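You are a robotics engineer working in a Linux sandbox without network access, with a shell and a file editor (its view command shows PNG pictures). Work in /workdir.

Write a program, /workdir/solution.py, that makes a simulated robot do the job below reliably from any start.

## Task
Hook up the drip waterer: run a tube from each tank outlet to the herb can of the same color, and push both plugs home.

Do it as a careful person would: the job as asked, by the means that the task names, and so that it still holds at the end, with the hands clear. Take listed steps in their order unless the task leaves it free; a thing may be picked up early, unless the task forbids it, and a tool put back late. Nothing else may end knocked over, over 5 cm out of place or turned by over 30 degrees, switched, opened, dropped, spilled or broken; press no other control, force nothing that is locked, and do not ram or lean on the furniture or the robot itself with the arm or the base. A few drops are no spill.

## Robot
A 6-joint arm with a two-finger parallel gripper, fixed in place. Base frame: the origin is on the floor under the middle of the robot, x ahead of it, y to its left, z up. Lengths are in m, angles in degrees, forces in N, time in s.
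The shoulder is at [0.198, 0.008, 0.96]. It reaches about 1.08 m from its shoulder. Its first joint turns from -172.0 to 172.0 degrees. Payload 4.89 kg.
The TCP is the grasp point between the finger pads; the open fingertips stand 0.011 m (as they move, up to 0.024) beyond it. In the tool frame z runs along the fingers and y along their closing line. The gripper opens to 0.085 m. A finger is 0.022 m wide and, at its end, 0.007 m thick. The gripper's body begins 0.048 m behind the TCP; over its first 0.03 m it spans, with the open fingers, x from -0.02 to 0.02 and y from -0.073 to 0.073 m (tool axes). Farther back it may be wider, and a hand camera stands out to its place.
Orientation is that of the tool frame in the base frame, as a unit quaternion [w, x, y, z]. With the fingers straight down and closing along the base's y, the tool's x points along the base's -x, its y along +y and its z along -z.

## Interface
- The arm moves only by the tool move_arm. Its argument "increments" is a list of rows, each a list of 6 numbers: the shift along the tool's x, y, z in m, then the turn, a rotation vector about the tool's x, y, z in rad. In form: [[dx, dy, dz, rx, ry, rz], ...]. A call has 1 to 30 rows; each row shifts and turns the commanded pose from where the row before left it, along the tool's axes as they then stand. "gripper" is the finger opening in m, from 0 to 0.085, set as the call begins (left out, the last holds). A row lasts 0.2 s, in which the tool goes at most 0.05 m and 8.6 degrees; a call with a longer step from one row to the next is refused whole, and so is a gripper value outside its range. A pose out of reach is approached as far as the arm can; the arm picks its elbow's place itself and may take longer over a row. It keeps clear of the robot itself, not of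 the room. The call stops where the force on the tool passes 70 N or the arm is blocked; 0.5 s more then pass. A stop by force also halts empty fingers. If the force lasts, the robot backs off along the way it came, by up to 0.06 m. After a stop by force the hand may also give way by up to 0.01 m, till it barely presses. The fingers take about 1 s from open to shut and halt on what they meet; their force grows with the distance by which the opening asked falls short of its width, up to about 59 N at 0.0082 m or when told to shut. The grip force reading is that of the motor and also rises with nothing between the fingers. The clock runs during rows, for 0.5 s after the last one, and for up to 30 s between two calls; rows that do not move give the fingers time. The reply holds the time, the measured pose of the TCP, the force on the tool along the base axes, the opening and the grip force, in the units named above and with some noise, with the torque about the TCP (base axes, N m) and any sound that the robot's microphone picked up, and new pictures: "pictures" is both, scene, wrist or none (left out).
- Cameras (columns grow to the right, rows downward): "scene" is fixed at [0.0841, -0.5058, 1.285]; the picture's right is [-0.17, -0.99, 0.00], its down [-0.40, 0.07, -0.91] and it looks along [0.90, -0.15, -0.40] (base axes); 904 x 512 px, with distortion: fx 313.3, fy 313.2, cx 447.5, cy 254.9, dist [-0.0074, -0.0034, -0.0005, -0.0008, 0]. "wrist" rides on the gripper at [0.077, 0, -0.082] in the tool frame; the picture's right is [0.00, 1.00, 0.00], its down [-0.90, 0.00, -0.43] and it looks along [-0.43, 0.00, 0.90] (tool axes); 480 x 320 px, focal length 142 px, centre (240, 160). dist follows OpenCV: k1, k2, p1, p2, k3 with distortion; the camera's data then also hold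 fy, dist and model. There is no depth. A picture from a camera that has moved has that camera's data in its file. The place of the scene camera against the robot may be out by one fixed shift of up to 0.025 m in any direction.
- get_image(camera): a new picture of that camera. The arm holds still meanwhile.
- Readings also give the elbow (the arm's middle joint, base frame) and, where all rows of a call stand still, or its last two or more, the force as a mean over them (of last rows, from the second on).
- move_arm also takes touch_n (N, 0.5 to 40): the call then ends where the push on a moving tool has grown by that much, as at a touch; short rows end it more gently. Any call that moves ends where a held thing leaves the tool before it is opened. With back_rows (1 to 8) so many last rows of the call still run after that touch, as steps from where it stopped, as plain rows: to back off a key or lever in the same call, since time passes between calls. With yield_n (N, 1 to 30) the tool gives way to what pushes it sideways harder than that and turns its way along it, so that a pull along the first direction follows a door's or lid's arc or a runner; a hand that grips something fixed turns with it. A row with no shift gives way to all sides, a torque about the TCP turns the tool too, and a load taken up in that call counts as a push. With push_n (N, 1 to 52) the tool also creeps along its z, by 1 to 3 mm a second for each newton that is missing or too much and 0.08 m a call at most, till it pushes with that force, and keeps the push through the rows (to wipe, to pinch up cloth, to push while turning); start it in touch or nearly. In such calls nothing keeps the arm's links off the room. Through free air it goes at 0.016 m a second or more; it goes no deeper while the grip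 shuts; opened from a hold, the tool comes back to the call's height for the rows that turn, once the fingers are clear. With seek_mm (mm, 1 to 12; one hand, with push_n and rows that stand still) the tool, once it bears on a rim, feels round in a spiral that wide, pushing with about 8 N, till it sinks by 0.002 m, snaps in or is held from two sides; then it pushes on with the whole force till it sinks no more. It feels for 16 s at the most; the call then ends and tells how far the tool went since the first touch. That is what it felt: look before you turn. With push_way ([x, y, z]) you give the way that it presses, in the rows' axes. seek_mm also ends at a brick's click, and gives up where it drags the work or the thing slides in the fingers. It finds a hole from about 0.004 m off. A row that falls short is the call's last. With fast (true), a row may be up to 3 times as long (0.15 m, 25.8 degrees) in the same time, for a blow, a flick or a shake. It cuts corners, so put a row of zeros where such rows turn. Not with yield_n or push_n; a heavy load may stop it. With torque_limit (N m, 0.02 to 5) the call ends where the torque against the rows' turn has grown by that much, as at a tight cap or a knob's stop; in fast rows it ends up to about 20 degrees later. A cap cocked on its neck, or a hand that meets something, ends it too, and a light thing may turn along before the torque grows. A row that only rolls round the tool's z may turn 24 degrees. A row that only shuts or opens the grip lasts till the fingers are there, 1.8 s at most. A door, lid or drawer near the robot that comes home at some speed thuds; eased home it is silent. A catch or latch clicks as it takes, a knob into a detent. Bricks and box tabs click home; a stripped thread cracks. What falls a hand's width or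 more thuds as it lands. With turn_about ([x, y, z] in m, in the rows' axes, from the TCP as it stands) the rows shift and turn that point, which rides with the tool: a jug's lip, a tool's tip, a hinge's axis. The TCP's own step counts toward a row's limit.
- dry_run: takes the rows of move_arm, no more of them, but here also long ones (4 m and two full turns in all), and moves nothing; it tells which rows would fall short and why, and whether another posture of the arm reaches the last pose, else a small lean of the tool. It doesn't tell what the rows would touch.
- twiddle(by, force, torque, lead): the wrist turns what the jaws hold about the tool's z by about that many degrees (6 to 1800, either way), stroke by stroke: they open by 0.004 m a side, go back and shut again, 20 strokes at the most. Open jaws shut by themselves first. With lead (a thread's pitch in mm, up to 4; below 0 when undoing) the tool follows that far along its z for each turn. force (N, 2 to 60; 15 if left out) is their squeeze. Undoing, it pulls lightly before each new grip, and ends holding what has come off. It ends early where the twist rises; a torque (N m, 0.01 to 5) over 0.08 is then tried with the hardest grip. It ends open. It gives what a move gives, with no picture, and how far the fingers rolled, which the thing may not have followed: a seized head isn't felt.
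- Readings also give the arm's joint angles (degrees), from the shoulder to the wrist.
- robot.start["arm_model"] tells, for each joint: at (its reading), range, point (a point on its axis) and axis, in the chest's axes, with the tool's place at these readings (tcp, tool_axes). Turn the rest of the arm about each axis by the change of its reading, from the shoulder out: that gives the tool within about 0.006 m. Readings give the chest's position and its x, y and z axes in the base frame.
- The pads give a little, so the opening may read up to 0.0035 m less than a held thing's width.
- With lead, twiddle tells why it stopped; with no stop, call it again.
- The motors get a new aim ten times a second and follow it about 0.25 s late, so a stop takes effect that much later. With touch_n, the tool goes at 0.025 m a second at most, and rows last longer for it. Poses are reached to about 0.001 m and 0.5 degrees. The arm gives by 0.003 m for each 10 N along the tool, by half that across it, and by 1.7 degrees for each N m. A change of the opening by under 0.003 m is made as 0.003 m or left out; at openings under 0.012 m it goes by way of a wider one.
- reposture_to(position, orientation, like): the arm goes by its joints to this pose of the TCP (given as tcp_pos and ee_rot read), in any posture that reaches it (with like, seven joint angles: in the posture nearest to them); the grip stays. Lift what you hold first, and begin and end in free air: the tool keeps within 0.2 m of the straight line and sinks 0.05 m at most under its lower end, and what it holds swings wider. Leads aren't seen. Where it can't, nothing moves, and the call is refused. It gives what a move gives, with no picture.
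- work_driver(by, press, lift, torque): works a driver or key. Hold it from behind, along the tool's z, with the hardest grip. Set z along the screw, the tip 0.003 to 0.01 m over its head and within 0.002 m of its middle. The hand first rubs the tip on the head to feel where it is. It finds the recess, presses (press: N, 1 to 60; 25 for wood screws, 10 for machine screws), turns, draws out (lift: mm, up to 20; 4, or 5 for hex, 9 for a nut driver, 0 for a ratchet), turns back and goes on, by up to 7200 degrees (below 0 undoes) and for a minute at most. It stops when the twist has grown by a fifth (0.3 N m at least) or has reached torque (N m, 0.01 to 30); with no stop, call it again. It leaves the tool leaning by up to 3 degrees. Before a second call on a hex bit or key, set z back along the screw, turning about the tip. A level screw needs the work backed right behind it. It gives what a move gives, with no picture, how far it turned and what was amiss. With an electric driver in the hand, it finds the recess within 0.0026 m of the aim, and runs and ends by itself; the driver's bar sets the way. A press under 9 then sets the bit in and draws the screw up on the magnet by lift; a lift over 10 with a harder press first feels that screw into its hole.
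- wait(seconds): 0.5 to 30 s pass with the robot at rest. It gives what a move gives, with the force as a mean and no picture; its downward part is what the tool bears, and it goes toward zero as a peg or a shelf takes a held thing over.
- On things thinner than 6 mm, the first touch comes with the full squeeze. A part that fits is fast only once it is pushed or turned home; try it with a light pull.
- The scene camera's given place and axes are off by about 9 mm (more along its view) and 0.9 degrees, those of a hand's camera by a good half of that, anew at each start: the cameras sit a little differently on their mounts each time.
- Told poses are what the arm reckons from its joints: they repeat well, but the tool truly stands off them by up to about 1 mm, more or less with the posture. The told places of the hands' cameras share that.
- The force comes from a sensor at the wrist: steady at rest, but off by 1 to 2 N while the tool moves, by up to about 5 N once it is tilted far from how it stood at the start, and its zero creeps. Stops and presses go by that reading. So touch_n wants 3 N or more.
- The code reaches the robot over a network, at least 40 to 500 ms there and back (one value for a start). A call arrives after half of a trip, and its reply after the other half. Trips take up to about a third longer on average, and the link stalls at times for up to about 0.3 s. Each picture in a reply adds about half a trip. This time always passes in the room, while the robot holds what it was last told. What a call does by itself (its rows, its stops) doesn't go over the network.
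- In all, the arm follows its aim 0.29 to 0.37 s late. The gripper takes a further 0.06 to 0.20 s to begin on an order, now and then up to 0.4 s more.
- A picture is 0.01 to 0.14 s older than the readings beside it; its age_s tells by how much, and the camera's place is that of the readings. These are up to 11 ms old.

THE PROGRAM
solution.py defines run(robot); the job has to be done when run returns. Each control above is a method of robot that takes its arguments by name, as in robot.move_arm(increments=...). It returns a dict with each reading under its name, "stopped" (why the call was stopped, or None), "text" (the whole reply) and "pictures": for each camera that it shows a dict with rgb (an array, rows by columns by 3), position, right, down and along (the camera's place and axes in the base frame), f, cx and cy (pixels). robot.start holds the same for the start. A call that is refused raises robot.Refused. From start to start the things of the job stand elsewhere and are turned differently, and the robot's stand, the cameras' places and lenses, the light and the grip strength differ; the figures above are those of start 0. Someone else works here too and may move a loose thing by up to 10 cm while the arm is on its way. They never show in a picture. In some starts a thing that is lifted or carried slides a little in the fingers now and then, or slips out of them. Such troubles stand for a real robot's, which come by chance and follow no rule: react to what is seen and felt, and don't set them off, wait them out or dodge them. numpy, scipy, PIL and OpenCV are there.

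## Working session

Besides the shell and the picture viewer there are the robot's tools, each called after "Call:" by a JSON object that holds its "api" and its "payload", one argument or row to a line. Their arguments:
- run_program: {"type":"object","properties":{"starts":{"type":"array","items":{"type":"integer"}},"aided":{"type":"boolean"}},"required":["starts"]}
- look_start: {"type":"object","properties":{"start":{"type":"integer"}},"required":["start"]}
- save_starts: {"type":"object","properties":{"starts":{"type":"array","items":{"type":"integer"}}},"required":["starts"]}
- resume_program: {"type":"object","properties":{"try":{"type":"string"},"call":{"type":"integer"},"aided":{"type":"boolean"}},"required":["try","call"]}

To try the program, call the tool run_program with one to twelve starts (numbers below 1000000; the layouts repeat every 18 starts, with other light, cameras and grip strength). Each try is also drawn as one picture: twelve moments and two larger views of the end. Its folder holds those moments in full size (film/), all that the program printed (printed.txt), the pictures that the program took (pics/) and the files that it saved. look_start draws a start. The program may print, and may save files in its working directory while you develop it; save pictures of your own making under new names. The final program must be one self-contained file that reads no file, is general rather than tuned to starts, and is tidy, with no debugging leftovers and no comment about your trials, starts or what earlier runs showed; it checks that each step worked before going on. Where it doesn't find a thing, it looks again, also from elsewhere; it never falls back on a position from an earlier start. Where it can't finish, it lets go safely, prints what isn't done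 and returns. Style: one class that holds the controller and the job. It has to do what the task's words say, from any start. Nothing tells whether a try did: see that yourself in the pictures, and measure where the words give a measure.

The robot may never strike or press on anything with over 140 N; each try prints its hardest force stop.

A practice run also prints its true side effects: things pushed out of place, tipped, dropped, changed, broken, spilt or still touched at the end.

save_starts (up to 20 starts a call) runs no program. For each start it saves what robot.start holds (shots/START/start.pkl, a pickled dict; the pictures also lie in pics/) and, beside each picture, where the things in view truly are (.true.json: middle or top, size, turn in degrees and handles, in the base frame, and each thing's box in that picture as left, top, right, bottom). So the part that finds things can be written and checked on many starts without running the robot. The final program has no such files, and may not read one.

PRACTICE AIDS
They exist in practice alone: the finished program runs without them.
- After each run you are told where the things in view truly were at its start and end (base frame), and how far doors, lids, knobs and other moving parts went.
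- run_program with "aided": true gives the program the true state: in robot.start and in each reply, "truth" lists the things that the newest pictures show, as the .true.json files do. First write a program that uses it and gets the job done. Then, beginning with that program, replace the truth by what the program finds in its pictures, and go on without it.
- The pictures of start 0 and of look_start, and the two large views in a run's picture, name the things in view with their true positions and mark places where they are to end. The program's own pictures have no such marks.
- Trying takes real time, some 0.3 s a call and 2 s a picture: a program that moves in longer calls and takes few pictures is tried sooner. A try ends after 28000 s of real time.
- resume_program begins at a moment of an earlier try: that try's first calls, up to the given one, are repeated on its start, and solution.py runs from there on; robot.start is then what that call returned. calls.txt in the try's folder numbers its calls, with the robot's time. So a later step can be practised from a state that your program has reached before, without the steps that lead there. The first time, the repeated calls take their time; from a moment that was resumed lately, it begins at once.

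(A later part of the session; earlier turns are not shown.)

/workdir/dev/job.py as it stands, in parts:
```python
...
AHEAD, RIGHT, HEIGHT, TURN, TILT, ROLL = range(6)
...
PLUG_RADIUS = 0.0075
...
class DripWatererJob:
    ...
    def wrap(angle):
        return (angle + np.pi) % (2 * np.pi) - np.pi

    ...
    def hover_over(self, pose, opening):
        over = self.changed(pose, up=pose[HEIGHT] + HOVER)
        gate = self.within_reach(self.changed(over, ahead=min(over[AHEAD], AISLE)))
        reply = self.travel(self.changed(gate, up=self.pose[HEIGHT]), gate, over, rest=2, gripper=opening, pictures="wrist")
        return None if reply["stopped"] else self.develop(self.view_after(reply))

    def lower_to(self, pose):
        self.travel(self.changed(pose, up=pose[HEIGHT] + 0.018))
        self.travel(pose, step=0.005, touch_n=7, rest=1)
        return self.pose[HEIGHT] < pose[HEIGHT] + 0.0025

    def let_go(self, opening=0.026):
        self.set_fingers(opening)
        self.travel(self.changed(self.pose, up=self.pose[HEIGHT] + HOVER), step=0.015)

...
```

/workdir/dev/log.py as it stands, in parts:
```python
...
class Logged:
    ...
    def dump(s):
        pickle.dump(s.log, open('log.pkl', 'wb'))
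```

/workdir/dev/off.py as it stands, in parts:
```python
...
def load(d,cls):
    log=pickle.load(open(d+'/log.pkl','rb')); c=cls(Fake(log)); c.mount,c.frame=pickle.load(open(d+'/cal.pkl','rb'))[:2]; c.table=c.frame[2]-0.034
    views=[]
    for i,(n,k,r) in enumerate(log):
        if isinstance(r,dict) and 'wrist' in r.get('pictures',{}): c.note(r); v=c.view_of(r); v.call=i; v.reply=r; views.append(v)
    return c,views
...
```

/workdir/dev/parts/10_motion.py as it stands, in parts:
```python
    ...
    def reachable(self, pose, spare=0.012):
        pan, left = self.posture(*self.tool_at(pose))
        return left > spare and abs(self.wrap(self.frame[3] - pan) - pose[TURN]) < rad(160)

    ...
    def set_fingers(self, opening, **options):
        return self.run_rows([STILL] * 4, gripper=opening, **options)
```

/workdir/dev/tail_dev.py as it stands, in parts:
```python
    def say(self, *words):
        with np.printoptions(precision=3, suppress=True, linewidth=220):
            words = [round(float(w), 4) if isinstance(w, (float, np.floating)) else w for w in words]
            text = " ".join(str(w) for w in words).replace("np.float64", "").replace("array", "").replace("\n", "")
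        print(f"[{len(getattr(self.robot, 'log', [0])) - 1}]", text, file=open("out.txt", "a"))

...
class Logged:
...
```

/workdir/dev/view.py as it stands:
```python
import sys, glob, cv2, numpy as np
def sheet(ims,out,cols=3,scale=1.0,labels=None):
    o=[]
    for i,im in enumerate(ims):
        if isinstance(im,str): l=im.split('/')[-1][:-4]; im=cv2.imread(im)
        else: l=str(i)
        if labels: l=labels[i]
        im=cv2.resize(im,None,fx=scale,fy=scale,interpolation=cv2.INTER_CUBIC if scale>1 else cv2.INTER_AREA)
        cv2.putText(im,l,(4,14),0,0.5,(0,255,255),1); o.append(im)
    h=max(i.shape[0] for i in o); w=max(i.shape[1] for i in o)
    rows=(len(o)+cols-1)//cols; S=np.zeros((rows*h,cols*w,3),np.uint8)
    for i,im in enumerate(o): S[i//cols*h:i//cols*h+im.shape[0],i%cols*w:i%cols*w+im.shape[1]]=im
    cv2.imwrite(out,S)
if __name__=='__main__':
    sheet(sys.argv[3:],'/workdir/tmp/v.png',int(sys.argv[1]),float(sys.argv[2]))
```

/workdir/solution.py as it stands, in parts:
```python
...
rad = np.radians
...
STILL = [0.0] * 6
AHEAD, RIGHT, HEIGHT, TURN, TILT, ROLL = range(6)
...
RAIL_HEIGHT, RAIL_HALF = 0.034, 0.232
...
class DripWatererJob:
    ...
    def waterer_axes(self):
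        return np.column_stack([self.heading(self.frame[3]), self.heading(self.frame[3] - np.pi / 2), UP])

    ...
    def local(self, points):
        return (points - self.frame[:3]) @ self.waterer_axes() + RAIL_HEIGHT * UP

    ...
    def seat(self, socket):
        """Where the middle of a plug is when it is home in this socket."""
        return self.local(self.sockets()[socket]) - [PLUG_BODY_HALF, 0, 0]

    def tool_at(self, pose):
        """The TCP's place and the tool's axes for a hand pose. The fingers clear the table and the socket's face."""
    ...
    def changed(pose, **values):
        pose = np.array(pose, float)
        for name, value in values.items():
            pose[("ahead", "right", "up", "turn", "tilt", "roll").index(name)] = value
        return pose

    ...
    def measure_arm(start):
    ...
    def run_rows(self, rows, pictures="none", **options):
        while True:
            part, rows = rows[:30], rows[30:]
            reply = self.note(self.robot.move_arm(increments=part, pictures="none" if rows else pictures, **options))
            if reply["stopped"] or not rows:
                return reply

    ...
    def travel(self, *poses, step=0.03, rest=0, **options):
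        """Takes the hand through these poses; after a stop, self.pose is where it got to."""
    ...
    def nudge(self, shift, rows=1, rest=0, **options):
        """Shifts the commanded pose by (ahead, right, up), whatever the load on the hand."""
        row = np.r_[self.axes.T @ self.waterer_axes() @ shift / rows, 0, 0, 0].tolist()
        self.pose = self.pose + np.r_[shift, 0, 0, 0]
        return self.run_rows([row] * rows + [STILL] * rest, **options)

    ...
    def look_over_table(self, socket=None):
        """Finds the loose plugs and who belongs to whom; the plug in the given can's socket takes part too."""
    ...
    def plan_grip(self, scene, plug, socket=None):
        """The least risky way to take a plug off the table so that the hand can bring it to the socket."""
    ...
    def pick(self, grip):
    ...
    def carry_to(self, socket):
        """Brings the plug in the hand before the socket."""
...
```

View /workdir/tmp/va.png

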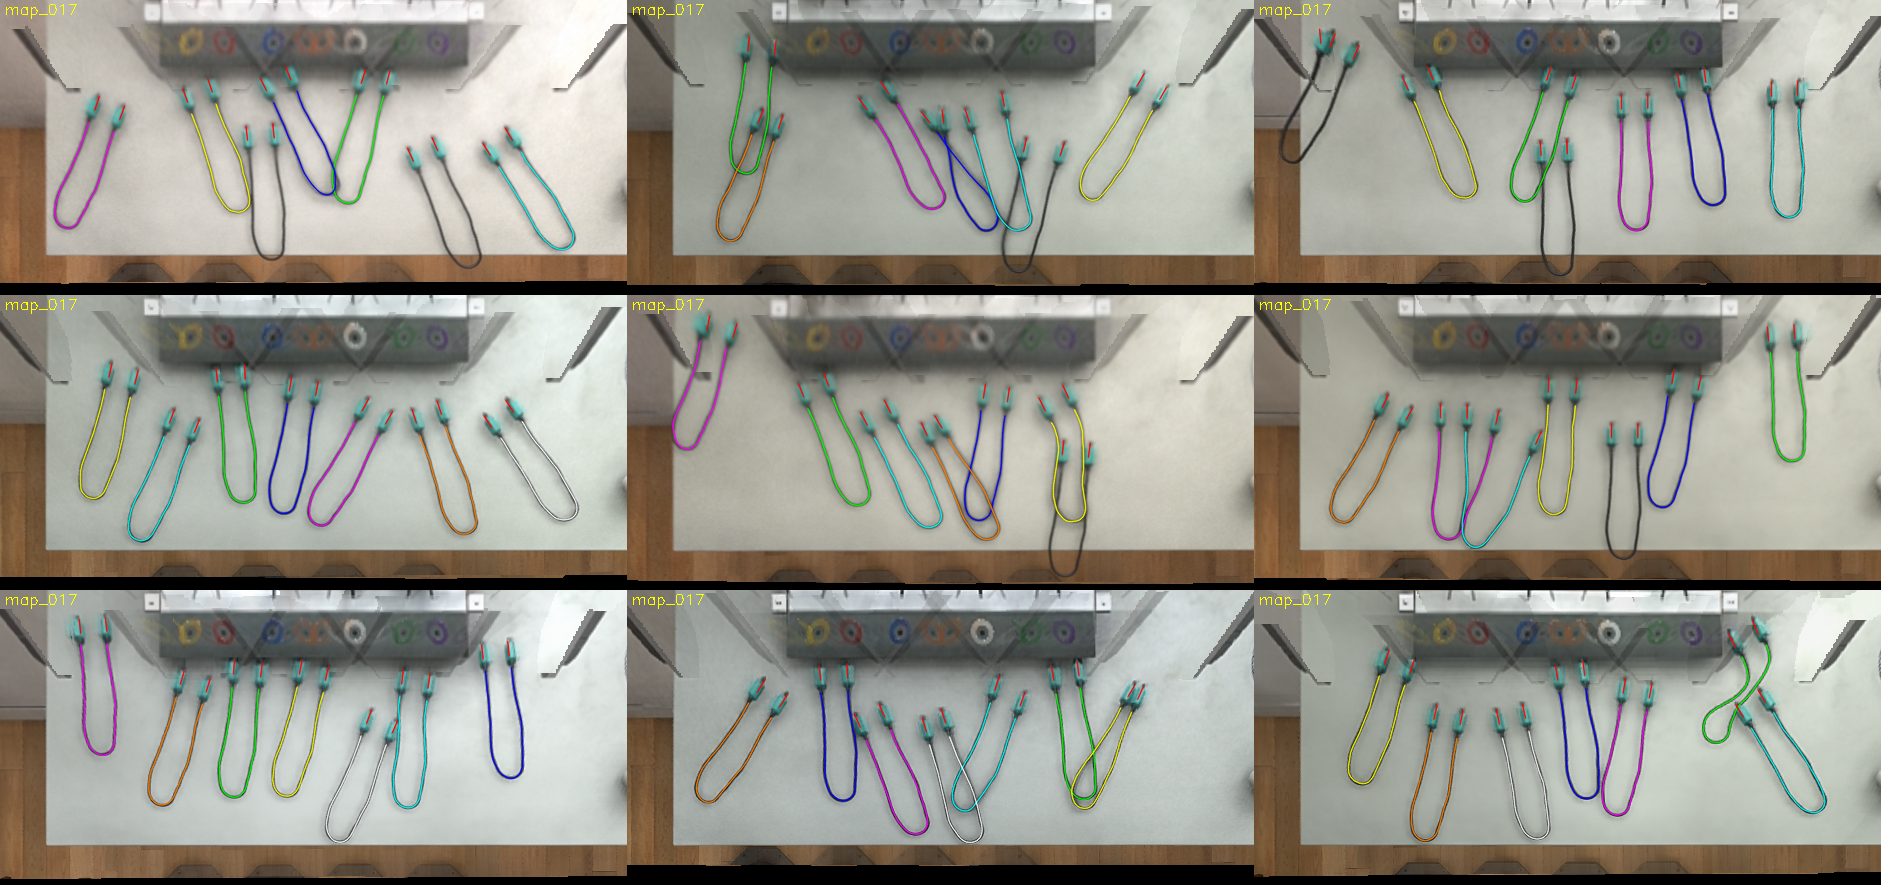

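View /workdir/tmp/vb.png

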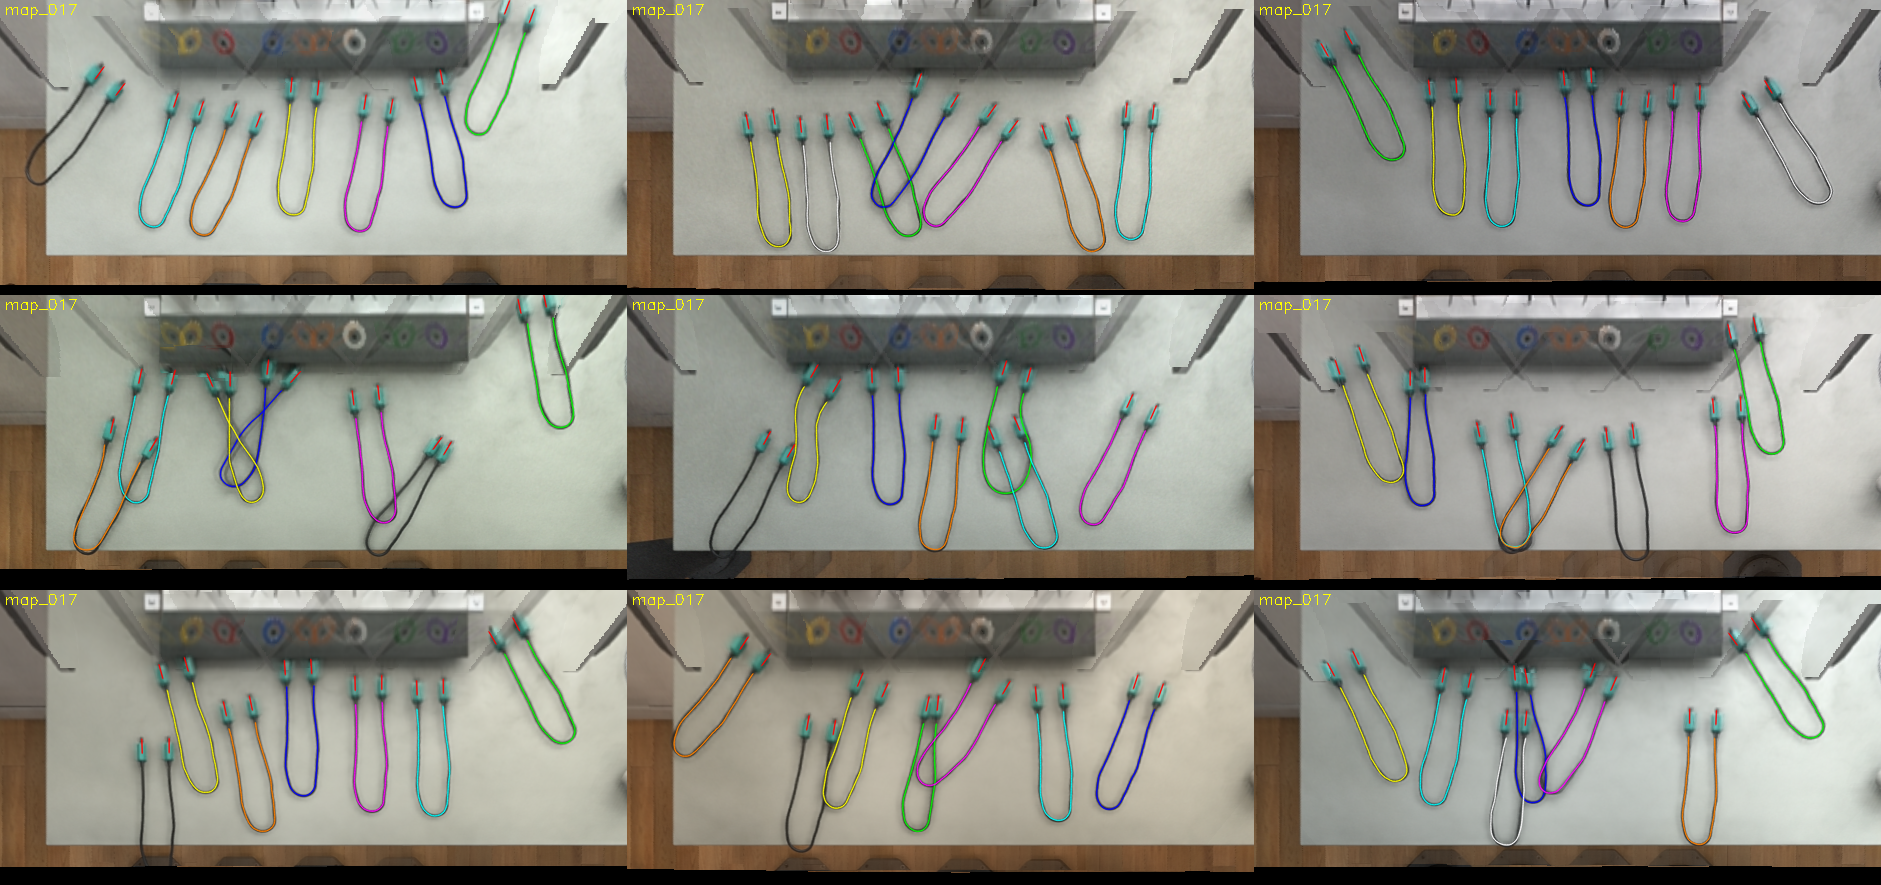

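```bash
cd /workdir; head -22 runs/010_start3/calls.txt | cut -c1-150; head -20 runs/010_start3/out.txt | cut -c1-200
cat > dev/exp.sh <<'EOF'
#!/bin/bash
# dev/exp.sh rundir expfile : solution.py = job + experiment(job) with the calibration of that run
cd /workdir && cat dev/parts/*.py dev/tail_dev.py > solution.py && cat >> solution.py <<EOT

def run(robot):
    first = pickle.load(open('/workdir/$1/log.pkl', 'rb'))[0][2]
    robot.start.setdefault('arm_model', first['arm_model'])
    L = Logged(robot)
    job = DripWatererJob(L)
    job.arm = job.measure_arm(first)
    job.mount, job.frame = pickle.load(open('/workdir/$1/cal.pkl', 'rb'))[:2]
    job.table = job.frame[2] - RAIL_HEIGHT
    job.outlet_of = {0:9,1:7,2:11,3:8,4:13,5:10,6:12}
    job.pose = np.r_[job.local(job.pos), 0, rad(4), 0]
    job.pose[:3] += job.local(job.pos) - job.local(job.tool_at(job.pose)[0])
    try:
        experiment(job)
    except Exception:
        print(traceback.format_exc()[-600:])
    finally:
        pickle.dump(L.log, open('log.pkl', 'wb')); pickle.dump((job.mount, job.frame), open('cal.pkl', 'wb'))

def plugs_true(job, reply):
    return [np.r_[job.local(np.array(t['centre'])), t.get('turn', 0), t.get('tilt', 90)] for t in reply.get('truth', []) if t['name'] == 'tube plug']
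EOT
cat $2 >> solution.py; python3 -m py_compile solution.py
EOF
chmod +x dev/exp.sh
cat > tmp/e1.py <<'EOF'

def experiment(j):
    scene = j.look_over_table()
    plug = min(scene.loose, key=lambda p: np.linalg.norm(p.at - [-0.06, 0.0]))
    j.say('plug', plug.at, plug.partner.at)
    grip = j.plan_grip(scene, plug, 3)
    j.say(j.pick(grip))
    base = j.changed(j.pose, ahead=-0.13, turn=0)
    old = [p.at for p in scene.loose if p is not plug and p is not plug.partner]
    for up in (0.08, 0.14, 0.2, 0.26, 0.32, 0.38, 0.38, 0.32, 0.26, 0.2, 0.14, 0.08, 0.038):
        r = j.travel(j.changed(base, up=up), step=0.02, rest=4, pictures='both')
        j.say(up, j.force, [p for p in plugs_true(j, r) if min(np.linalg.norm(p[:2] - o) for o in old) > 0.01 or p[2] > 0.015])
    j.look = j.robot.get_image(camera='scene')
EOF
dev/exp.sh runs/010_start3 tmp/e1.py
```

```text
1 2.8 s move_arm
2 4.9 s move_arm
3 7.5 s move_arm
4 9.6 s move_arm
5 11.7 s move_arm
6 14.2 s move_arm
7 16.7 s move_arm
8 19.2 s move_arm
9 21.7 s move_arm
10 24.3 s move_arm
11 26.4 s move_arm
12 31.1 s move_arm
13 32.3 s move_arm
14 34.7 s move_arm
15 36.8 s move_arm
16 39.0 s move_arm
17 41.1 s move_arm
18 49.5 s move_arm
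19 50.9 s move_arm
20 52.7 s move_arm
21 55.1 s move_arm
22 56.9 s move_arm
[3] row 7.0 [ 0.445 -0.589  0.771] -44.8452 7
[11] adjust [10, 10, 6, 5, 11, 12, 4, 3, 5] 0.1529 [-4.351  0.844 -1.518 -1.324 -2.32   1.375] [ 0.441 -0.589  0.774 -0.786  0.064  0.1    0.124]
[11] colours {0: 9, 1: 7, 2: 11, 3: 8, 4: 13, 5: 10, 6: 12} [[0.122 0.198 0.02  0.189 0.012 0.032 0.192] [1.709 2.457 1.036 0.762 6.065 1.717 1.202]]
[17] look 14 costs [ 6.  6. 12.  6. 13.  6. 11.] doubt [0. 0. 0. 0. 0. 0. 0.]
[17] START 2 1.7417
[17] pick [-0.027 -0.103] [-1.635 18.     0.   ] 0.03 0.0
[18]  again [(([ 0.001, -0.002]), (-3.7381090049735732), (1.4288625511055164))]
[21]  gap 0.0148 [-0.45  0.25  0.26]
[24]  before 2 0.0148 [-0.78 -0.14  0.06] [ 0.682  0.06  -0.05 ]
[25]   push 18.1435 -0.6093 [-18.144   2.439   3.48 ] None 0.0148
[26]   push 19.9184 3.2093 [-19.918   2.475   3.19 ] snap 0.0148
[34] look 13 costs [14.  6. 12.  5. 12.  6. 11.] doubt [0. 0. 0. 0. 0. 0. 0.]
[34] FINISH 2 [-0.038 -0.148] 0.0012
[34] pick [-0.038 -0.148] [-21.266  18.      0.   ] 0.03 0.0
[35]  again [(([ 0.002, -0.002]), (0.9057668564707266), (1.4405926053974314))]
[38]  gap 0.0148 [ 0.32 -0.04  0.71]
[41]  before 11 0.0148 [-0.3  -0.01 -0.23] [-0.025  0.22  -0.053]
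[42]   push 22.2743 -1.081 [-22.274  -1.393   1.3  ] None 0.0148
[43]   push 27.9314 1.3939 [-27.931  -1.886   1.94 ] None 0.0148
[44]   push 33.235 3.5152 [-33.235  -2.761   2.68 ] snap 0.0148
```

Call:
{"api": "resume_program", "payload": {
  "try": "010_start3",
  "call": 17,
  "aided": true
}}

```text
start 3: the program ran to its end; ended at 99 s after 24 calls; force stops 0; side effects: dr tube3 b is still touched; picture: runs/012_start3/film.png
truly, at the start (base frame, m): drip tube middle [0.572, -0.274, 0.743]; tube plug middle [0.642, -0.356, 0.747], turned -150.0 degrees; tube plug middle [0.607, -0.376, 0.747], turned -150.0 degrees; drip tube middle [0.47, -0.283, 0.743]; tube plug middle [0.53, -0.372, 0.747], turned -156.0 degrees; tube plug middle [0.493, -0.388, 0.747], turned -157.0 degrees; drip tube middle [0.425, -0.414, 0.743]; tube plug middle [0.52, -0.464, 0.747], turned -128.0 degrees; tube plug middle [0.495, -0.496, 0.747], turned -128.0 degrees; drip tube middle [0.359, -0.457, 0.743]; tube plug middle [0.436, -0.532, 0.747], turned -145.0 degrees; tube plug middle [0.403, -0.555, 0.747], turned -145.0 degrees; drip tube middle [0.29, -0.493, 0.743]; tube plug middle [0.338, -0.588, 0.747], turned -164.0 degrees; tube plug middle [0.3, -0.599, 0.747], turned -164.0 degrees; drip tube middle [0.164, -0.605, 0.743]
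truly, at the end (base frame, m): drip tube middle [0.572, -0.274, 0.743]; tube plug middle [0.642, -0.356, 0.747], turned -150.0 degrees; tube plug middle [0.607, -0.376, 0.747], turned -150.0 degrees; drip tube middle [0.47, -0.283, 0.743]; tube plug middle [0.53, -0.372, 0.747], turned -156.0 degrees; tube plug middle [0.493, -0.388, 0.747], turned -157.0 degrees; drip tube middle [0.419, -0.422, 0.743]; tube plug middle [0.52, -0.465, 0.748], turned -123.0 degrees; tube plug middle [0.495, -0.495, 0.748], turned -122.0 degrees; drip tube middle [0.284, -0.426, 0.749]; tube plug middle [0.333, -0.521, 0.748], turned -161.0 degrees; tube plug middle [0.347, -0.499, 0.777], turned -135.0 degrees; drip tube middle [0.271, -0.499, 0.743]; tube plug middle [0.322, -0.592, 0.748], turned -162.0 degrees; tube plug middle [0.301, -0.6, 0.748], turned -154.0 degrees; drip tube middle [0.164, -0.605, 0.743]
```

```bash
cd /workdir; cut -c1-250 runs/012_start3/out.txt; ls runs/012_start3/pics; python3 dev/view.py 4 0.5 runs/012_start3/pics/*scene*.png
```

```text
[5] look 14 costs [ 7.  6. 12.  6. 12. 11.  6.] doubt [0. 0. 0. 0. 0. 0. 0.]
[5] plug [-0.051  0.003] [-0.044 -0.037]
[5] pick [-0.051  0.003] [10.743 18.     0.   ] 0.03 0.0
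[6]  again [(([ 0.001, -0.   ]), (0.16937116133714347), (1.5325967107560876))]
[9]  gap 0.0148 [-0.92  0.03  0.72]
[10] True
[11] 0.08 [-0.26 -0.13 -0.33] [([-0.093, -0.039,  0.008,  0.   , 90.   ]), ([-0.131,  0.003,  0.079,  0.   , 90.   ])]
[12] 0.14 [-0.51  0.6   0.04] [([-0.088, -0.047,  0.008,  0.   , 90.   ]), ([-0.13 ,  0.002,  0.14 ,  0.   , 90.   ])]
[13] 0.2 [ 0.    0.11 -0.54] [([-0.105, -0.048,  0.011,  0.   , 64.   ]), ([-0.13 ,  0.002,  0.199,  0.   , 90.   ])]
[14] 0.26 [-0.53  0.28 -0.67] [([-0.144, -0.123,  0.016,  0.   , 52.   ]), ([-0.13 ,  0.002,  0.259,  0.   , 90.   ])]
[15] 0.32 [ 0.14 -0.16 -0.17] [([-0.153,  0.045,  0.02 ,  0.   , 29.   ]), ([-0.13 ,  0.002,  0.32 ,  0.   , 90.   ])]
[16] 0.38 [-0.59  0.5   0.05] [([-0.13 ,  0.002,  0.379,  0.   , 90.   ])]
[17] 0.38 [-0.59  0.52 -0.05] [([-0.13 ,  0.002,  0.379,  0.   , 90.   ])]
[18] 0.32 [-0.19 -0.24 -0.43] [([-0.18 ,  0.035,  0.021,  0.   , 21.   ]), ([-0.13 ,  0.002,  0.319,  0.   , 90.   ])]
[19] 0.26 [-0.89 -0.37  0.02] [([-0.18 ,  0.035,  0.021,  0.   , 21.   ]), ([-0.13 ,  0.004,  0.259,  0.   , 90.   ])]
[20] 0.2 [-0.51 -0.1   0.45] [([-0.058, -0.022,  0.011,  0.   , 64.   ]), ([-0.131,  0.001,  0.199,  0.   , 90.   ])]
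[21] 0.14 [-0.44 -0.44  0.85] [([-0.116,  0.025,  0.008,  0.   , 90.   ]), ([-0.13 ,  0.002,  0.139,  0.   , 90.   ]), ([-0.083,  0.086,  0.008,  0.   , 90.   ])]
[22] 0.08 [ 0.31 -0.34  0.23] [([-0.118,  0.03 ,  0.008,  0.   , 90.   ]), ([-0.13 ,  0.002,  0.079,  0.   , 90.   ]), ([-0.083,  0.086,  0.008,  0.   , 90.   ])]
[23] 0.038 [-0.22  0.03 -0.33] [([-0.125,  0.028,  0.008,  0.   , 90.   ]), ([-0.131,  0.003,  0.037,  0.   , 90.   ]), ([-0.083,  0.086,  0.008,  0.   , 90.   ])]
023_wrist.json
023_wrist.png
026_wrist.json
026_wrist.png
027_wrist.json
027_wrist.png
028_wrist.json
028_wrist.png
030_wrist.json
030_wrist.png
031_wrist.json
031_wrist.png
035_wrist.json
035_wrist.png
037_wrist.json
037_wrist.png
038_scene.json
038_scene.png
038_wrist.json
038_wrist.png
039_scene.json
039_scene.png
039_wrist.json
039_wrist.png
040_scene.json
040_scene.png
040_wrist.json
040_wrist.png
041_scene.json
041_scene.png
041_wrist.json
041_wrist.png
042_scene.json
042_scene.png
042_wrist.json
042_wrist.png
043_scene.json
043_scene.png
043_wrist.json
043_wrist.png
044_scene.json
044_scene.png
044_wrist.json
044_wrist.png
045_scene.json
045_scene.png
045_wrist.json
045_wrist.png
046_scene.json
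046_scene.png
046_wrist.json
046_wrist.png
047_scene.json
047_scene.png
047_wrist.json
047_wrist.png
048_scene.json
048_scene.png
048_wrist.json
048_wrist.png
049_scene.json
049_scene.png
049_wrist.json
049_wrist.png
050_scene.json
050_scene.png
050_wrist.json
050_wrist.png
051_scene.json
051_scene.png
```

```bash
cd /workdir; python3 - <<'EOF'
import sys,glob,cv2; sys.path.insert(0,'dev')
from view import sheet
F=sorted(glob.glob('runs/012_start3/pics/*scene*.png'))[:13]
sheet([cv2.imread(f)[100:512,250:750] for f in F],'tmp/v.png',5,0.75)
EOF
```

```text
(no output)
```

View /workdir/tmp/v.png

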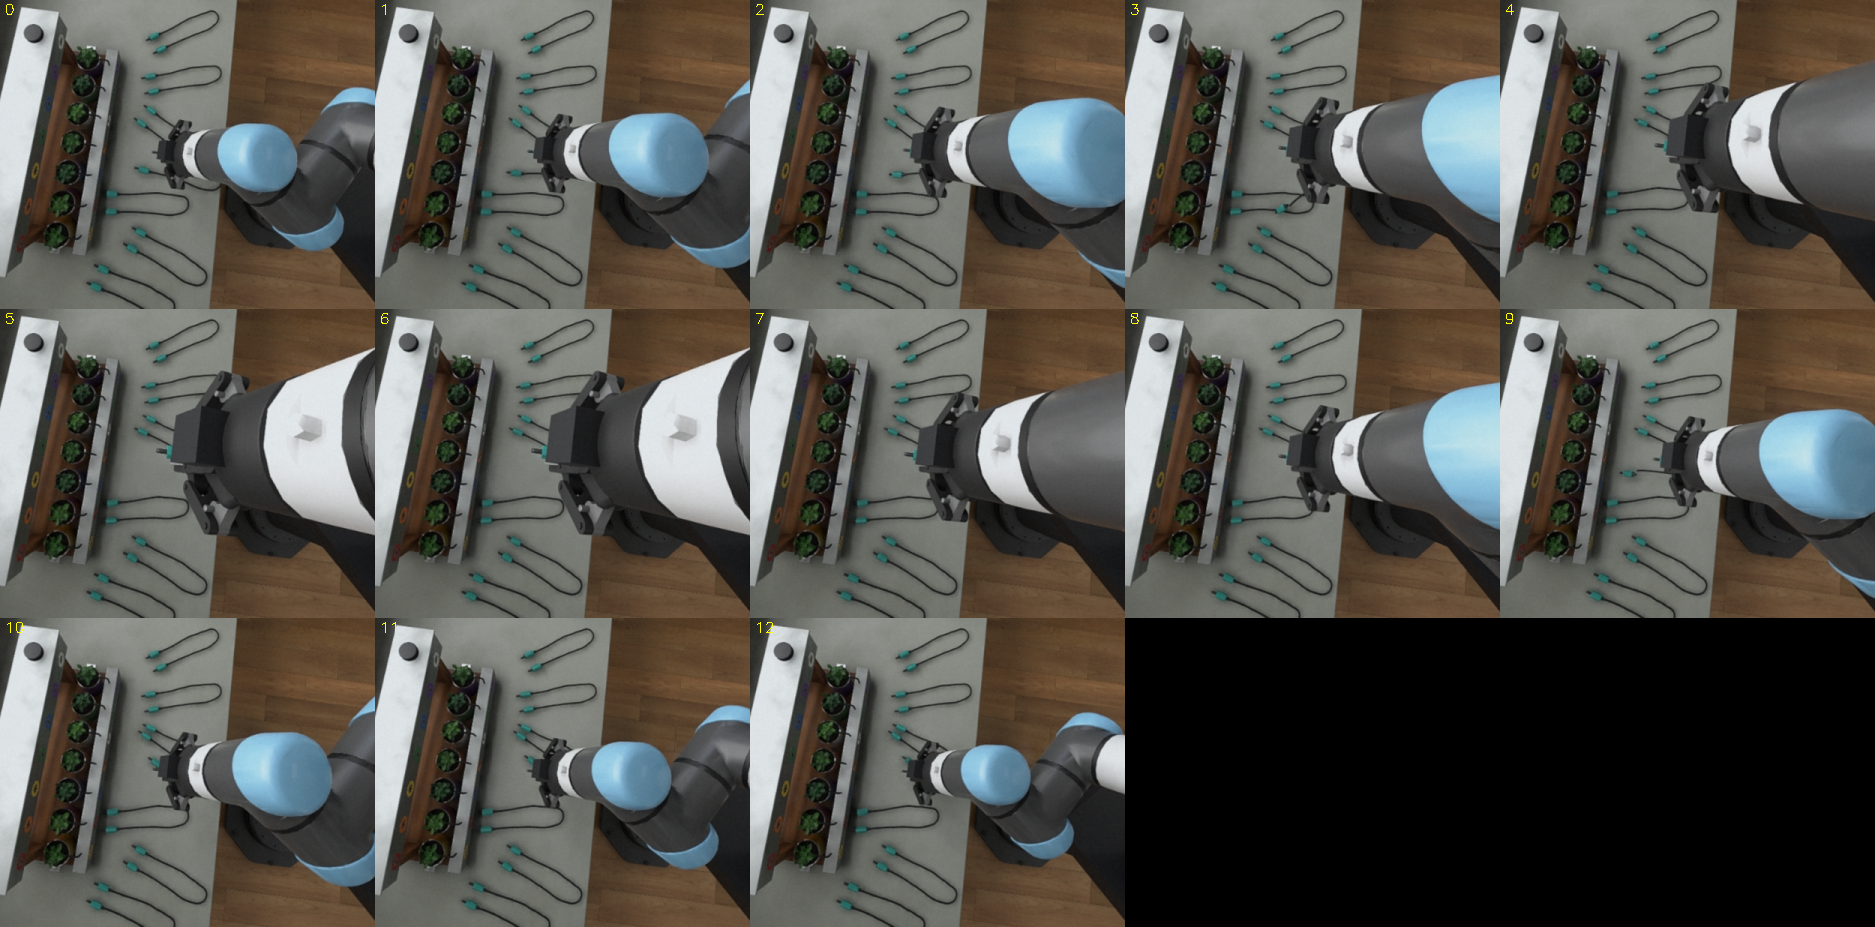

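```bash
cd /workdir; cat > tmp/e2.py <<'EOF'

def experiment(j):
    scene = j.look_over_table()
    plug = min(scene.loose, key=lambda p: np.linalg.norm(p.at - [-0.06, 0.0]))
    c = plug.course; n = len(c) // 2
    way = c[n + 2] - c[n - 2]
    turn = np.arctan2(way[1], way[0])
    j.say('plug', plug.at, plug.partner.at, c[n], np.degrees(turn))
    opts = [np.r_[c[n], PLUG_RADIUS - 0.0005, j.wrap(turn + k), 0, 0] for k in (0, np.pi)]
    pose = [p for p in opts if j.reachable(p)][0]
    j.hover_over(pose, 0.02); j.lower_to(pose); j.set_fingers(0.0, pictures='both')
    j.say('gap', j.gap, pose)
    base = j.changed(pose, turn=np.sign(pose[TURN]) * np.pi / 2, ahead=-0.2)
    old = [p.at for p in scene.loose if p is not plug and p is not plug.partner]
    for a, r_, up in ((-.2, 0, 0.06), (-.18, 0, 0.12), (-.16, 0, 0.18), (-.16, 0, 0.24), (-.16, 0.1, 0.24), (-.16, 0, 0.24), (-.16, 0, 0.18), (-.18, 0, 0.12), (-.2, 0, 0.06), (-.22, 0, 0.01)):
        r = j.travel(j.changed(base, up=up, ahead=a, right=base[RIGHT] + r_), step=0.02, rest=4, pictures='both')
        j.say(j.pose[:3], j.force, [p for p in plugs_true(j, r) if min(np.linalg.norm(p[:2] - o) for o in old) > 0.01 or p[2] > 0.015])
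    j.let_go(0.02)
    j.look_over_table()
EOF
dev/exp.sh runs/010_start3 tmp/e2.py
```

```text
(no output)
```

Call:
{"api": "resume_program", "payload": {
  "try": "010_start3",
  "call": 17,
  "aided": true
}}

```text
start 3: the program ran to its end; ended at 105 s after 26 calls; force stops 0; side effects: none; picture: runs/013_start3/film.png
truly, at the start (base frame, m): drip tube middle [0.572, -0.274, 0.743]; tube plug middle [0.642, -0.356, 0.747], turned -150.0 degrees; tube plug middle [0.607, -0.376, 0.747], turned -150.0 degrees; drip tube middle [0.47, -0.283, 0.743]; tube plug middle [0.53, -0.372, 0.747], turned -156.0 degrees; tube plug middle [0.493, -0.388, 0.747], turned -157.0 degrees; drip tube middle [0.425, -0.414, 0.743]; tube plug middle [0.52, -0.464, 0.747], turned -128.0 degrees; tube plug middle [0.495, -0.496, 0.747], turned -128.0 degrees; drip tube middle [0.359, -0.457, 0.743]; tube plug middle [0.436, -0.532, 0.747], turned -145.0 degrees; tube plug middle [0.403, -0.555, 0.747], turned -145.0 degrees; drip tube middle [0.29, -0.493, 0.743]; tube plug middle [0.338, -0.588, 0.747], turned -164.0 degrees; tube plug middle [0.3, -0.599, 0.747], turned -164.0 degrees; drip tube middle [0.164, -0.605, 0.743]
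truly, at the end (base frame, m): drip tube middle [0.572, -0.274, 0.743]; tube plug middle [0.642, -0.356, 0.747], turned -150.0 degrees; tube plug middle [0.607, -0.376, 0.747], turned -150.0 degrees; drip tube middle [0.47, -0.283, 0.743]; tube plug middle [0.53, -0.372, 0.747], turned -156.0 degrees; tube plug middle [0.493, -0.388, 0.747], turned -157.0 degrees; drip tube middle [0.436, -0.403, 0.743]; tube plug middle [0.521, -0.465, 0.748], turned -135.0 degrees; tube plug middle [0.494, -0.495, 0.748], turned -137.0 degrees; drip tube middle [0.313, -0.449, 0.764]; tube plug middle [0.395, -0.414, 0.751], turned -127.0 degrees; tube plug middle [0.342, -0.554, 0.748], turned -127.0 degrees; drip tube middle [0.287, -0.493, 0.743]; tube plug middle [0.333, -0.59, 0.748], turned -164.0 degrees; tube plug middle [0.3, -0.6, 0.748], turned -164.0 degrees; drip tube middle [0.164, -0.605, 0.743]
```

```bash
cd /workdir; cut -c1-250 runs/013_start3/out.txt; cat runs/013_start3/printed.txt; python3 - <<'EOF'
import sys,glob,cv2; sys.path.insert(0,'dev')
from view import sheet
F=sorted(glob.glob('runs/013_start3/pics/*scene*.png'))[:11]
sheet([cv2.imread(f)[100:512,250:750] for f in F]+[cv2.imread(f)[:,60:560] for f in sorted(glob.glob('runs/013_start3/map*'))],'tmp/v.png',5,0.75)
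EOF
```

```text
[5] look 14 costs [ 7.  6.  6. 12. 12.  6. 11.] doubt [0. 0. 0. 0. 0. 0. 0.]
[5] plug [-0.051  0.003] [-0.044 -0.037] [-0.228 -0.05 ] -79.2623
[9] gap 0.0036 [-0.228 -0.05   0.007 -1.383  0.     0.   ]
[10] [-0.2  -0.05  0.06] [-0.03  0.09  0.56] [([-0.042, -0.048,  0.008,  0.   , 90.   ]), ([-0.053,  0.03 ,  0.008,  0.   , 90.   ])]
[11] [-0.18 -0.05  0.12] [ 0.14 -0.19 -0.14] [([-0.045, -0.052,  0.011,  0.   , 67.   ]), ([-0.059,  0.033,  0.011,  0.   , 64.   ])]
[12] [-0.16 -0.05  0.18] [-0.19  0.89  0.37] [([-0.084, -0.092,  0.018,  0.   , 38.   ]), ([-0.114,  0.037,  0.02 ,  0.   , 29.   ])]
[13] [-0.16 -0.05  0.24] [ 0.6   0.2  -0.22] [([-0.116, -0.08 ,  0.062,  0.   , 13.   ]), ([-0.137, -0.013,  0.063,  0.   ,  5.   ])]
[14] [-0.16  0.05  0.24] [0.21 0.2  0.13] [([-0.177,  0.021,  0.056,  0.   , 10.   ]), ([-0.175,  0.096,  0.062,  0.   ,  9.   ])]
[15] [-0.16 -0.05  0.24] [ 0.15 -0.39  0.49] [([-0.15 , -0.076,  0.056,  0.   ,  1.   ]), ([-0.153, -0.004,  0.062,  0.   ,  3.   ])]
[16] [-0.16 -0.05  0.18] [-0.3  -0.12  1.1 ] [([-0.159, -0.085,  0.016,  0.   , 47.   ]), ([-0.156,  0.   ,  0.019,  0.   , 34.   ])]
[17] [-0.18 -0.05  0.12] [ 0.51 -0.11  0.1 ] [([-0.153, -0.081,  0.01 ,  0.   , 72.   ]), ([-0.148,  0.004,  0.011,  0.   , 64.   ])]
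[18] [-0.2  -0.05  0.06] [-0.45 -0.8   0.24] [([-0.153, -0.081,  0.01 ,  0.   , 72.   ]), ([-0.139,  0.   ,  0.011,  0.   , 64.   ])]
[19] [-0.22 -0.05  0.01] [ 0.45 -0.14  0.26] [([-0.153, -0.081,  0.01 ,  0.   , 72.   ]), ([-0.085,  0.053,  0.011,  0.   , 68.   ])]
[26] look 14 costs [12. 12.  6. 12. 53.  5. 12.] doubt [0.  0.  0.5 0.  0.8 0.  0. ]
```

View /workdir/tmp/v.png

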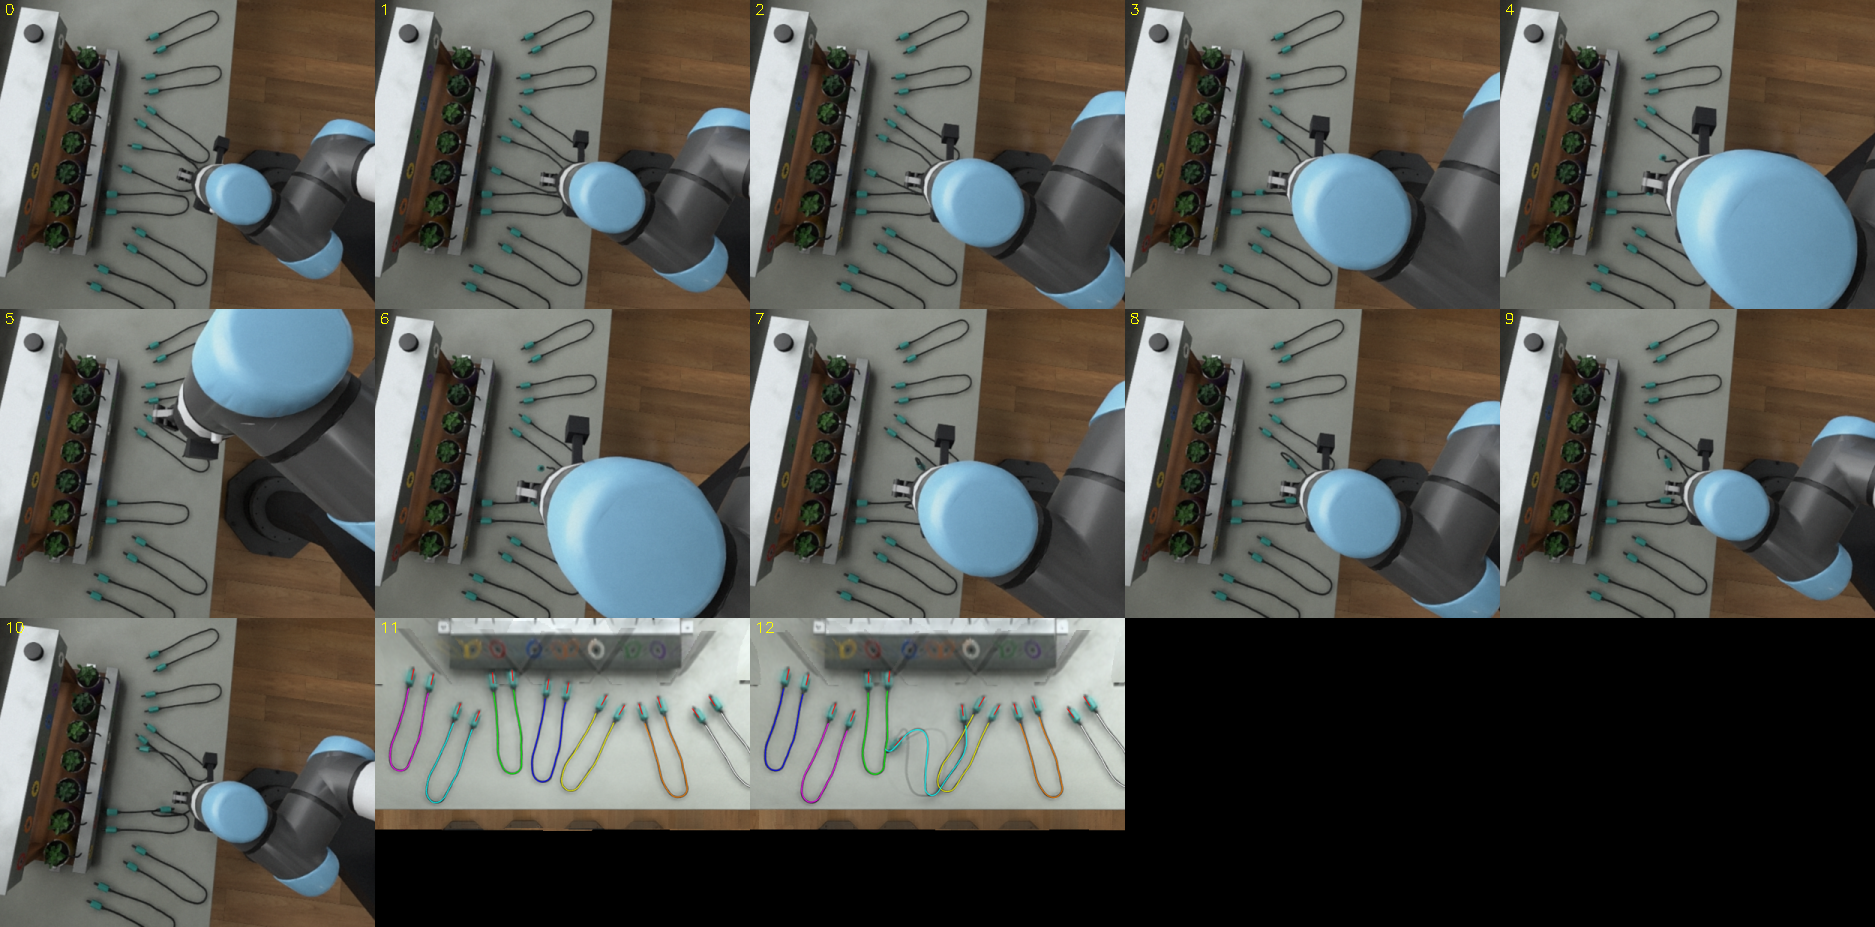

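```bash
cd /workdir
cat > tmp/e3.py <<'EOF'

def experiment(j):
    scene = j.look_over_table()
    plug = min(scene.loose, key=lambda p: np.linalg.norm(p.at - [-0.027, -0.103]))
    grip = j.plan_grip(scene, plug, 2)
    j.pick(grip); j.carry_to(2)
    before = j.pose.copy(); A = j.waterer_axes(); idle = j.force
    home = j.changed(before, ahead=j.seat(2)[AHEAD]); hp = j.tool_at(home)[0]
    def rep(tag, r): j.say(tag, (j.pos - hp) @ A * 1e3, (j.force - idle) @ A, r.get('heard'), r['stopped'], r['clock'])
    for off in ((0, 0), (0.0015, 0), (0.0025, 0), (0, 0.0015), (0, -0.0015), (0, 0.0025), (0, -0.0025)):
        j.travel(before); j.travel(before + np.r_[0.007, off, 0, 0, 0], rest=2)
        for k in range(4):
            rep(off, j.nudge([0.0025, 0, 0], rest=2))
        j.nudge([-0.015, 0, 0], rows=3)
    for off in ((0.003, 0.002),):
        j.travel(before); j.travel(before + np.r_[0.008, off, 0, 0, 0], rest=2)
        r = j.run_rows([STILL] * 10, push_n=40, push_way=(j.axes.T @ A[:, 0]).tolist(), seek_mm=5, pictures='wrist')
        rep('seek', r); j.say(r['text'])
        r = j.run_rows([STILL] * 3); rep('after', r)
        j.say([p for p in plugs_true(j, j.robot.get_image(camera='wrist')) if p[2] > 0.02], j.seat(2))
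EOF
dev/exp.sh runs/010_start3 tmp/e3.py
```

```text
(no output)
```

Call:
{"api": "resume_program", "payload": {
  "try": "010_start3",
  "call": 17,
  "aided": true
}}

```text
start 3: the program ran to its end; ended at 150 s after 66 calls; force stops 0; side effects: dr tube2 b is still touched; picture: runs/014_start3/film.png
truly, at the start (base frame, m): drip tube middle [0.572, -0.274, 0.743]; tube plug middle [0.642, -0.356, 0.747], turned -150.0 degrees; tube plug middle [0.607, -0.376, 0.747], turned -150.0 degrees; drip tube middle [0.47, -0.283, 0.743]; tube plug middle [0.53, -0.372, 0.747], turned -156.0 degrees; tube plug middle [0.493, -0.388, 0.747], turned -157.0 degrees; drip tube middle [0.425, -0.414, 0.743]; tube plug middle [0.52, -0.464, 0.747], turned -128.0 degrees; tube plug middle [0.495, -0.496, 0.747], turned -128.0 degrees; drip tube middle [0.359, -0.457, 0.743]; tube plug middle [0.436, -0.532, 0.747], turned -145.0 degrees; tube plug middle [0.403, -0.555, 0.747], turned -145.0 degrees; drip tube middle [0.29, -0.493, 0.743]; tube plug middle [0.338, -0.588, 0.747], turned -164.0 degrees; tube plug middle [0.3, -0.599, 0.747], turned -164.0 degrees; drip tube middle [0.164, -0.605, 0.743]
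truly, at the end (base frame, m): drip tube middle [0.572, -0.274, 0.743]; tube plug middle [0.642, -0.356, 0.747], turned -150.0 degrees; tube plug middle [0.607, -0.376, 0.747], turned -150.0 degrees; drip tube middle [0.47, -0.283, 0.743]; tube plug middle [0.53, -0.372, 0.747], turned -156.0 degrees; tube plug middle [0.493, -0.388, 0.747], turned -157.0 degrees; drip tube middle [0.409, -0.446, 0.753]; tube plug middle [0.518, -0.457, 0.748], turned -113.0 degrees; tube plug middle [0.48, -0.538, 0.775], turned -135.0 degrees; drip tube middle [0.359, -0.457, 0.743]; tube plug middle [0.436, -0.532, 0.748], turned -145.0 degrees; tube plug middle [0.403, -0.555, 0.747], turned -145.0 degrees; drip tube middle [0.29, -0.493, 0.743]; tube plug middle [0.338, -0.588, 0.747], turned -164.0 degrees; tube plug middle [0.3, -0.599, 0.747], turned -164.0 degrees; drip tube middle [0.164, -0.605, 0.743]
```

```bash
cd /workdir; cut -c1-900 runs/014_start3/out.txt; cat runs/014_start3/printed.txt
```

```text
[5] look 14 costs [ 7.  6.  6. 12. 12. 12.  6.] doubt [0. 0. 0. 0. 0. 0. 0.]
[5] pick [-0.026 -0.104] [-4.194 18.     0.   ] 0.03 0.0
[6]  again [(([ 0.001, -0.001]), (-1.6250082839169786), (1.5014477533100152))]
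[9]  gap 0.0148 [-0.65  0.56  0.77]
[12]  before 2 0.0148 [-0.44  0.24 -0.28] [ 0.382 -0.14  -0.35 ]
[15] (0, 0) [-10.65    0.179  -1.35 ] [-0.057  0.     0.21 ] None None 75.0
[16] (0, 0) [-8.034 -0.034 -0.95 ] [-0.078  0.403 -0.3  ] None None 76.5
[17] (0, 0) [-5.347  0.673 -0.35 ] [-2.107  0.609  1.43 ] None None 77.9
[18] (0, 0) [-3.862  0.601 -0.55 ] [-4.532  0.758  2.28 ] None None 79.3
[22] (0.0015, 0) [-11.357   1.452  -0.25 ] [ 0.134 -0.078  0.53 ] None None 84.6
[23] (0.0015, 0) [-8.033  2.229 -0.15 ] [-0.127 -0.396  0.25 ] None None 86.1
[24] (0.0015, 0) [-6.195  1.239 -0.05 ] [-0.679 -1.683  0.74 ] None None 87.5
[25] (0.0015, 0) [-4.357  1.238  0.15 ] [-3.904 -2.643  1.83 ] None None 88.9
[29] (0.0025, 0) [-11.074   2.159  -0.85 ] [ 0.092 -0.149  0.66 ] None None 94.2
[30] (0.0025, 0) [-7.821  2.583 -0.95 ] [-0.134  0.446 -0.3  ] None None 95.6
[31] (0.0025, 0) [-5.983  0.885 -0.25 ] [-0.764 -2.107  0.75 ] None None 97.0
[32] (0.0025, 0) [-4.144  1.309 -0.15 ] [-4.18  -3.711  0.86 ] None None 98.4
[36] (0, 0.0015) [-11.145   0.109   0.95 ] [-0.021 -0.318 -0.12 ] None None 103.7
[37] (0, 0.0015) [-7.893 -0.458  0.95 ] [0.184 0.057 0.01 ] None None 105.1
[38] (0, 0.0015) [-5.983  0.602 -0.05 ] [-1.011  1.28  -1.97 ] None None 106.5
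[39] (0, 0.0015) [-4.357  0.531  0.15 ] [-5.218  2.335 -2.31 ] None None 108.0
[43] (0, -0.0015) [-9.943 -0.387 -1.25 ] [ 0.339 -0.34   0.79 ] None None 113.3
[44] (0, -0.0015) [-7.822  0.461 -1.15 ] [-0.325  0.156 -0.05 ] None None 114.7
[45] (0, -0.0015) [-5.135  0.602 -0.35 ] [-2.043  1.323  1.39 ] None None 116.1
[46] (0, -0.0015) [-3.791  0.672 -0.55 ] [-5.409  1.041  2.14 ] None None 117.6
[50] (0, 0.0025) [-10.933   0.038   2.35 ] [ 0.339 -0.255  0.26 ] None None 123.0
[51] (0, 0.0025) [-8.6   -0.458  2.55 ] [0.467 0.226 0.13 ] None None 124.4
[52] (0, 0.0025) [-7.186 -0.741  2.45 ] [-6.003  0.801  0.66 ] None None 125.8
[53] (0, 0.0025) [-7.115 -0.67   2.55 ] [-13.089  -0.597   2.38 ] None None 127.2
[57] (0, -0.0025) [-10.509   0.462  -2.45 ] [-0.424  0.439 -0.04 ] None None 132.5
[58] (0, -0.0025) [-8.529  0.179 -2.65 ] [-0.127  0.099 -0.19 ] None None 133.9
[59] (0, -0.0025) [-7.539  0.178 -2.85 ] [-5.261  0.412  0.37 ] None None 135.4
[60] (0, -0.0025) [-7.468  0.249 -2.75 ] [-13.478  -0.929   2.04 ] None None 136.8
[64] seek [8.654 1.092 1.45 ] [-13.287  -0.116   1.95 ] snap stopped in row 10: it sank and bears again, or is held from two sides; the commanded pose is now the measured one 148.3
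[64] clock: 148.3tcp_pos: [0.4764, -0.5354, 0.7954]ee_rot: [0.069, 0.383, 0.921, -0.021]force: [-3.4, 2.4, 2.3]mean force: [-9.75, 9.72, 1.67]moment: [-0.02, 0.07, 0.0]finger_gap: 0.0148grasp_force: 59.7joint angles: [-64.8, 36.8, 0.0, 98.4, 142.8, 86.5, -19.4]elbow: [0.175, -0.2278, 1.3]joints allow a turn about the tool's z of: [190.0, -150.0]the tool went since the first touch: [0.0128, -0.0097, -0.0008]chest position: [-0.0001, -0.0001, 0.9599]chest axes: [[1.0, 0.0, 0.0001], [0.0, 1.0, -0.0001], [-0.0001, 0.0001, 1.0]]heard: snapstopped in row 10: it sank and bears again, or is held from two sides; the commanded pose is now the measured one
[65] after [8.654 1.092 1.45 ] [-4.228  0.284  2.77 ] None None 149.8
[66] [([-0.009, -0.064,  0.035,  0.   , 88.   ])] [-0.011 -0.064  0.034]
```

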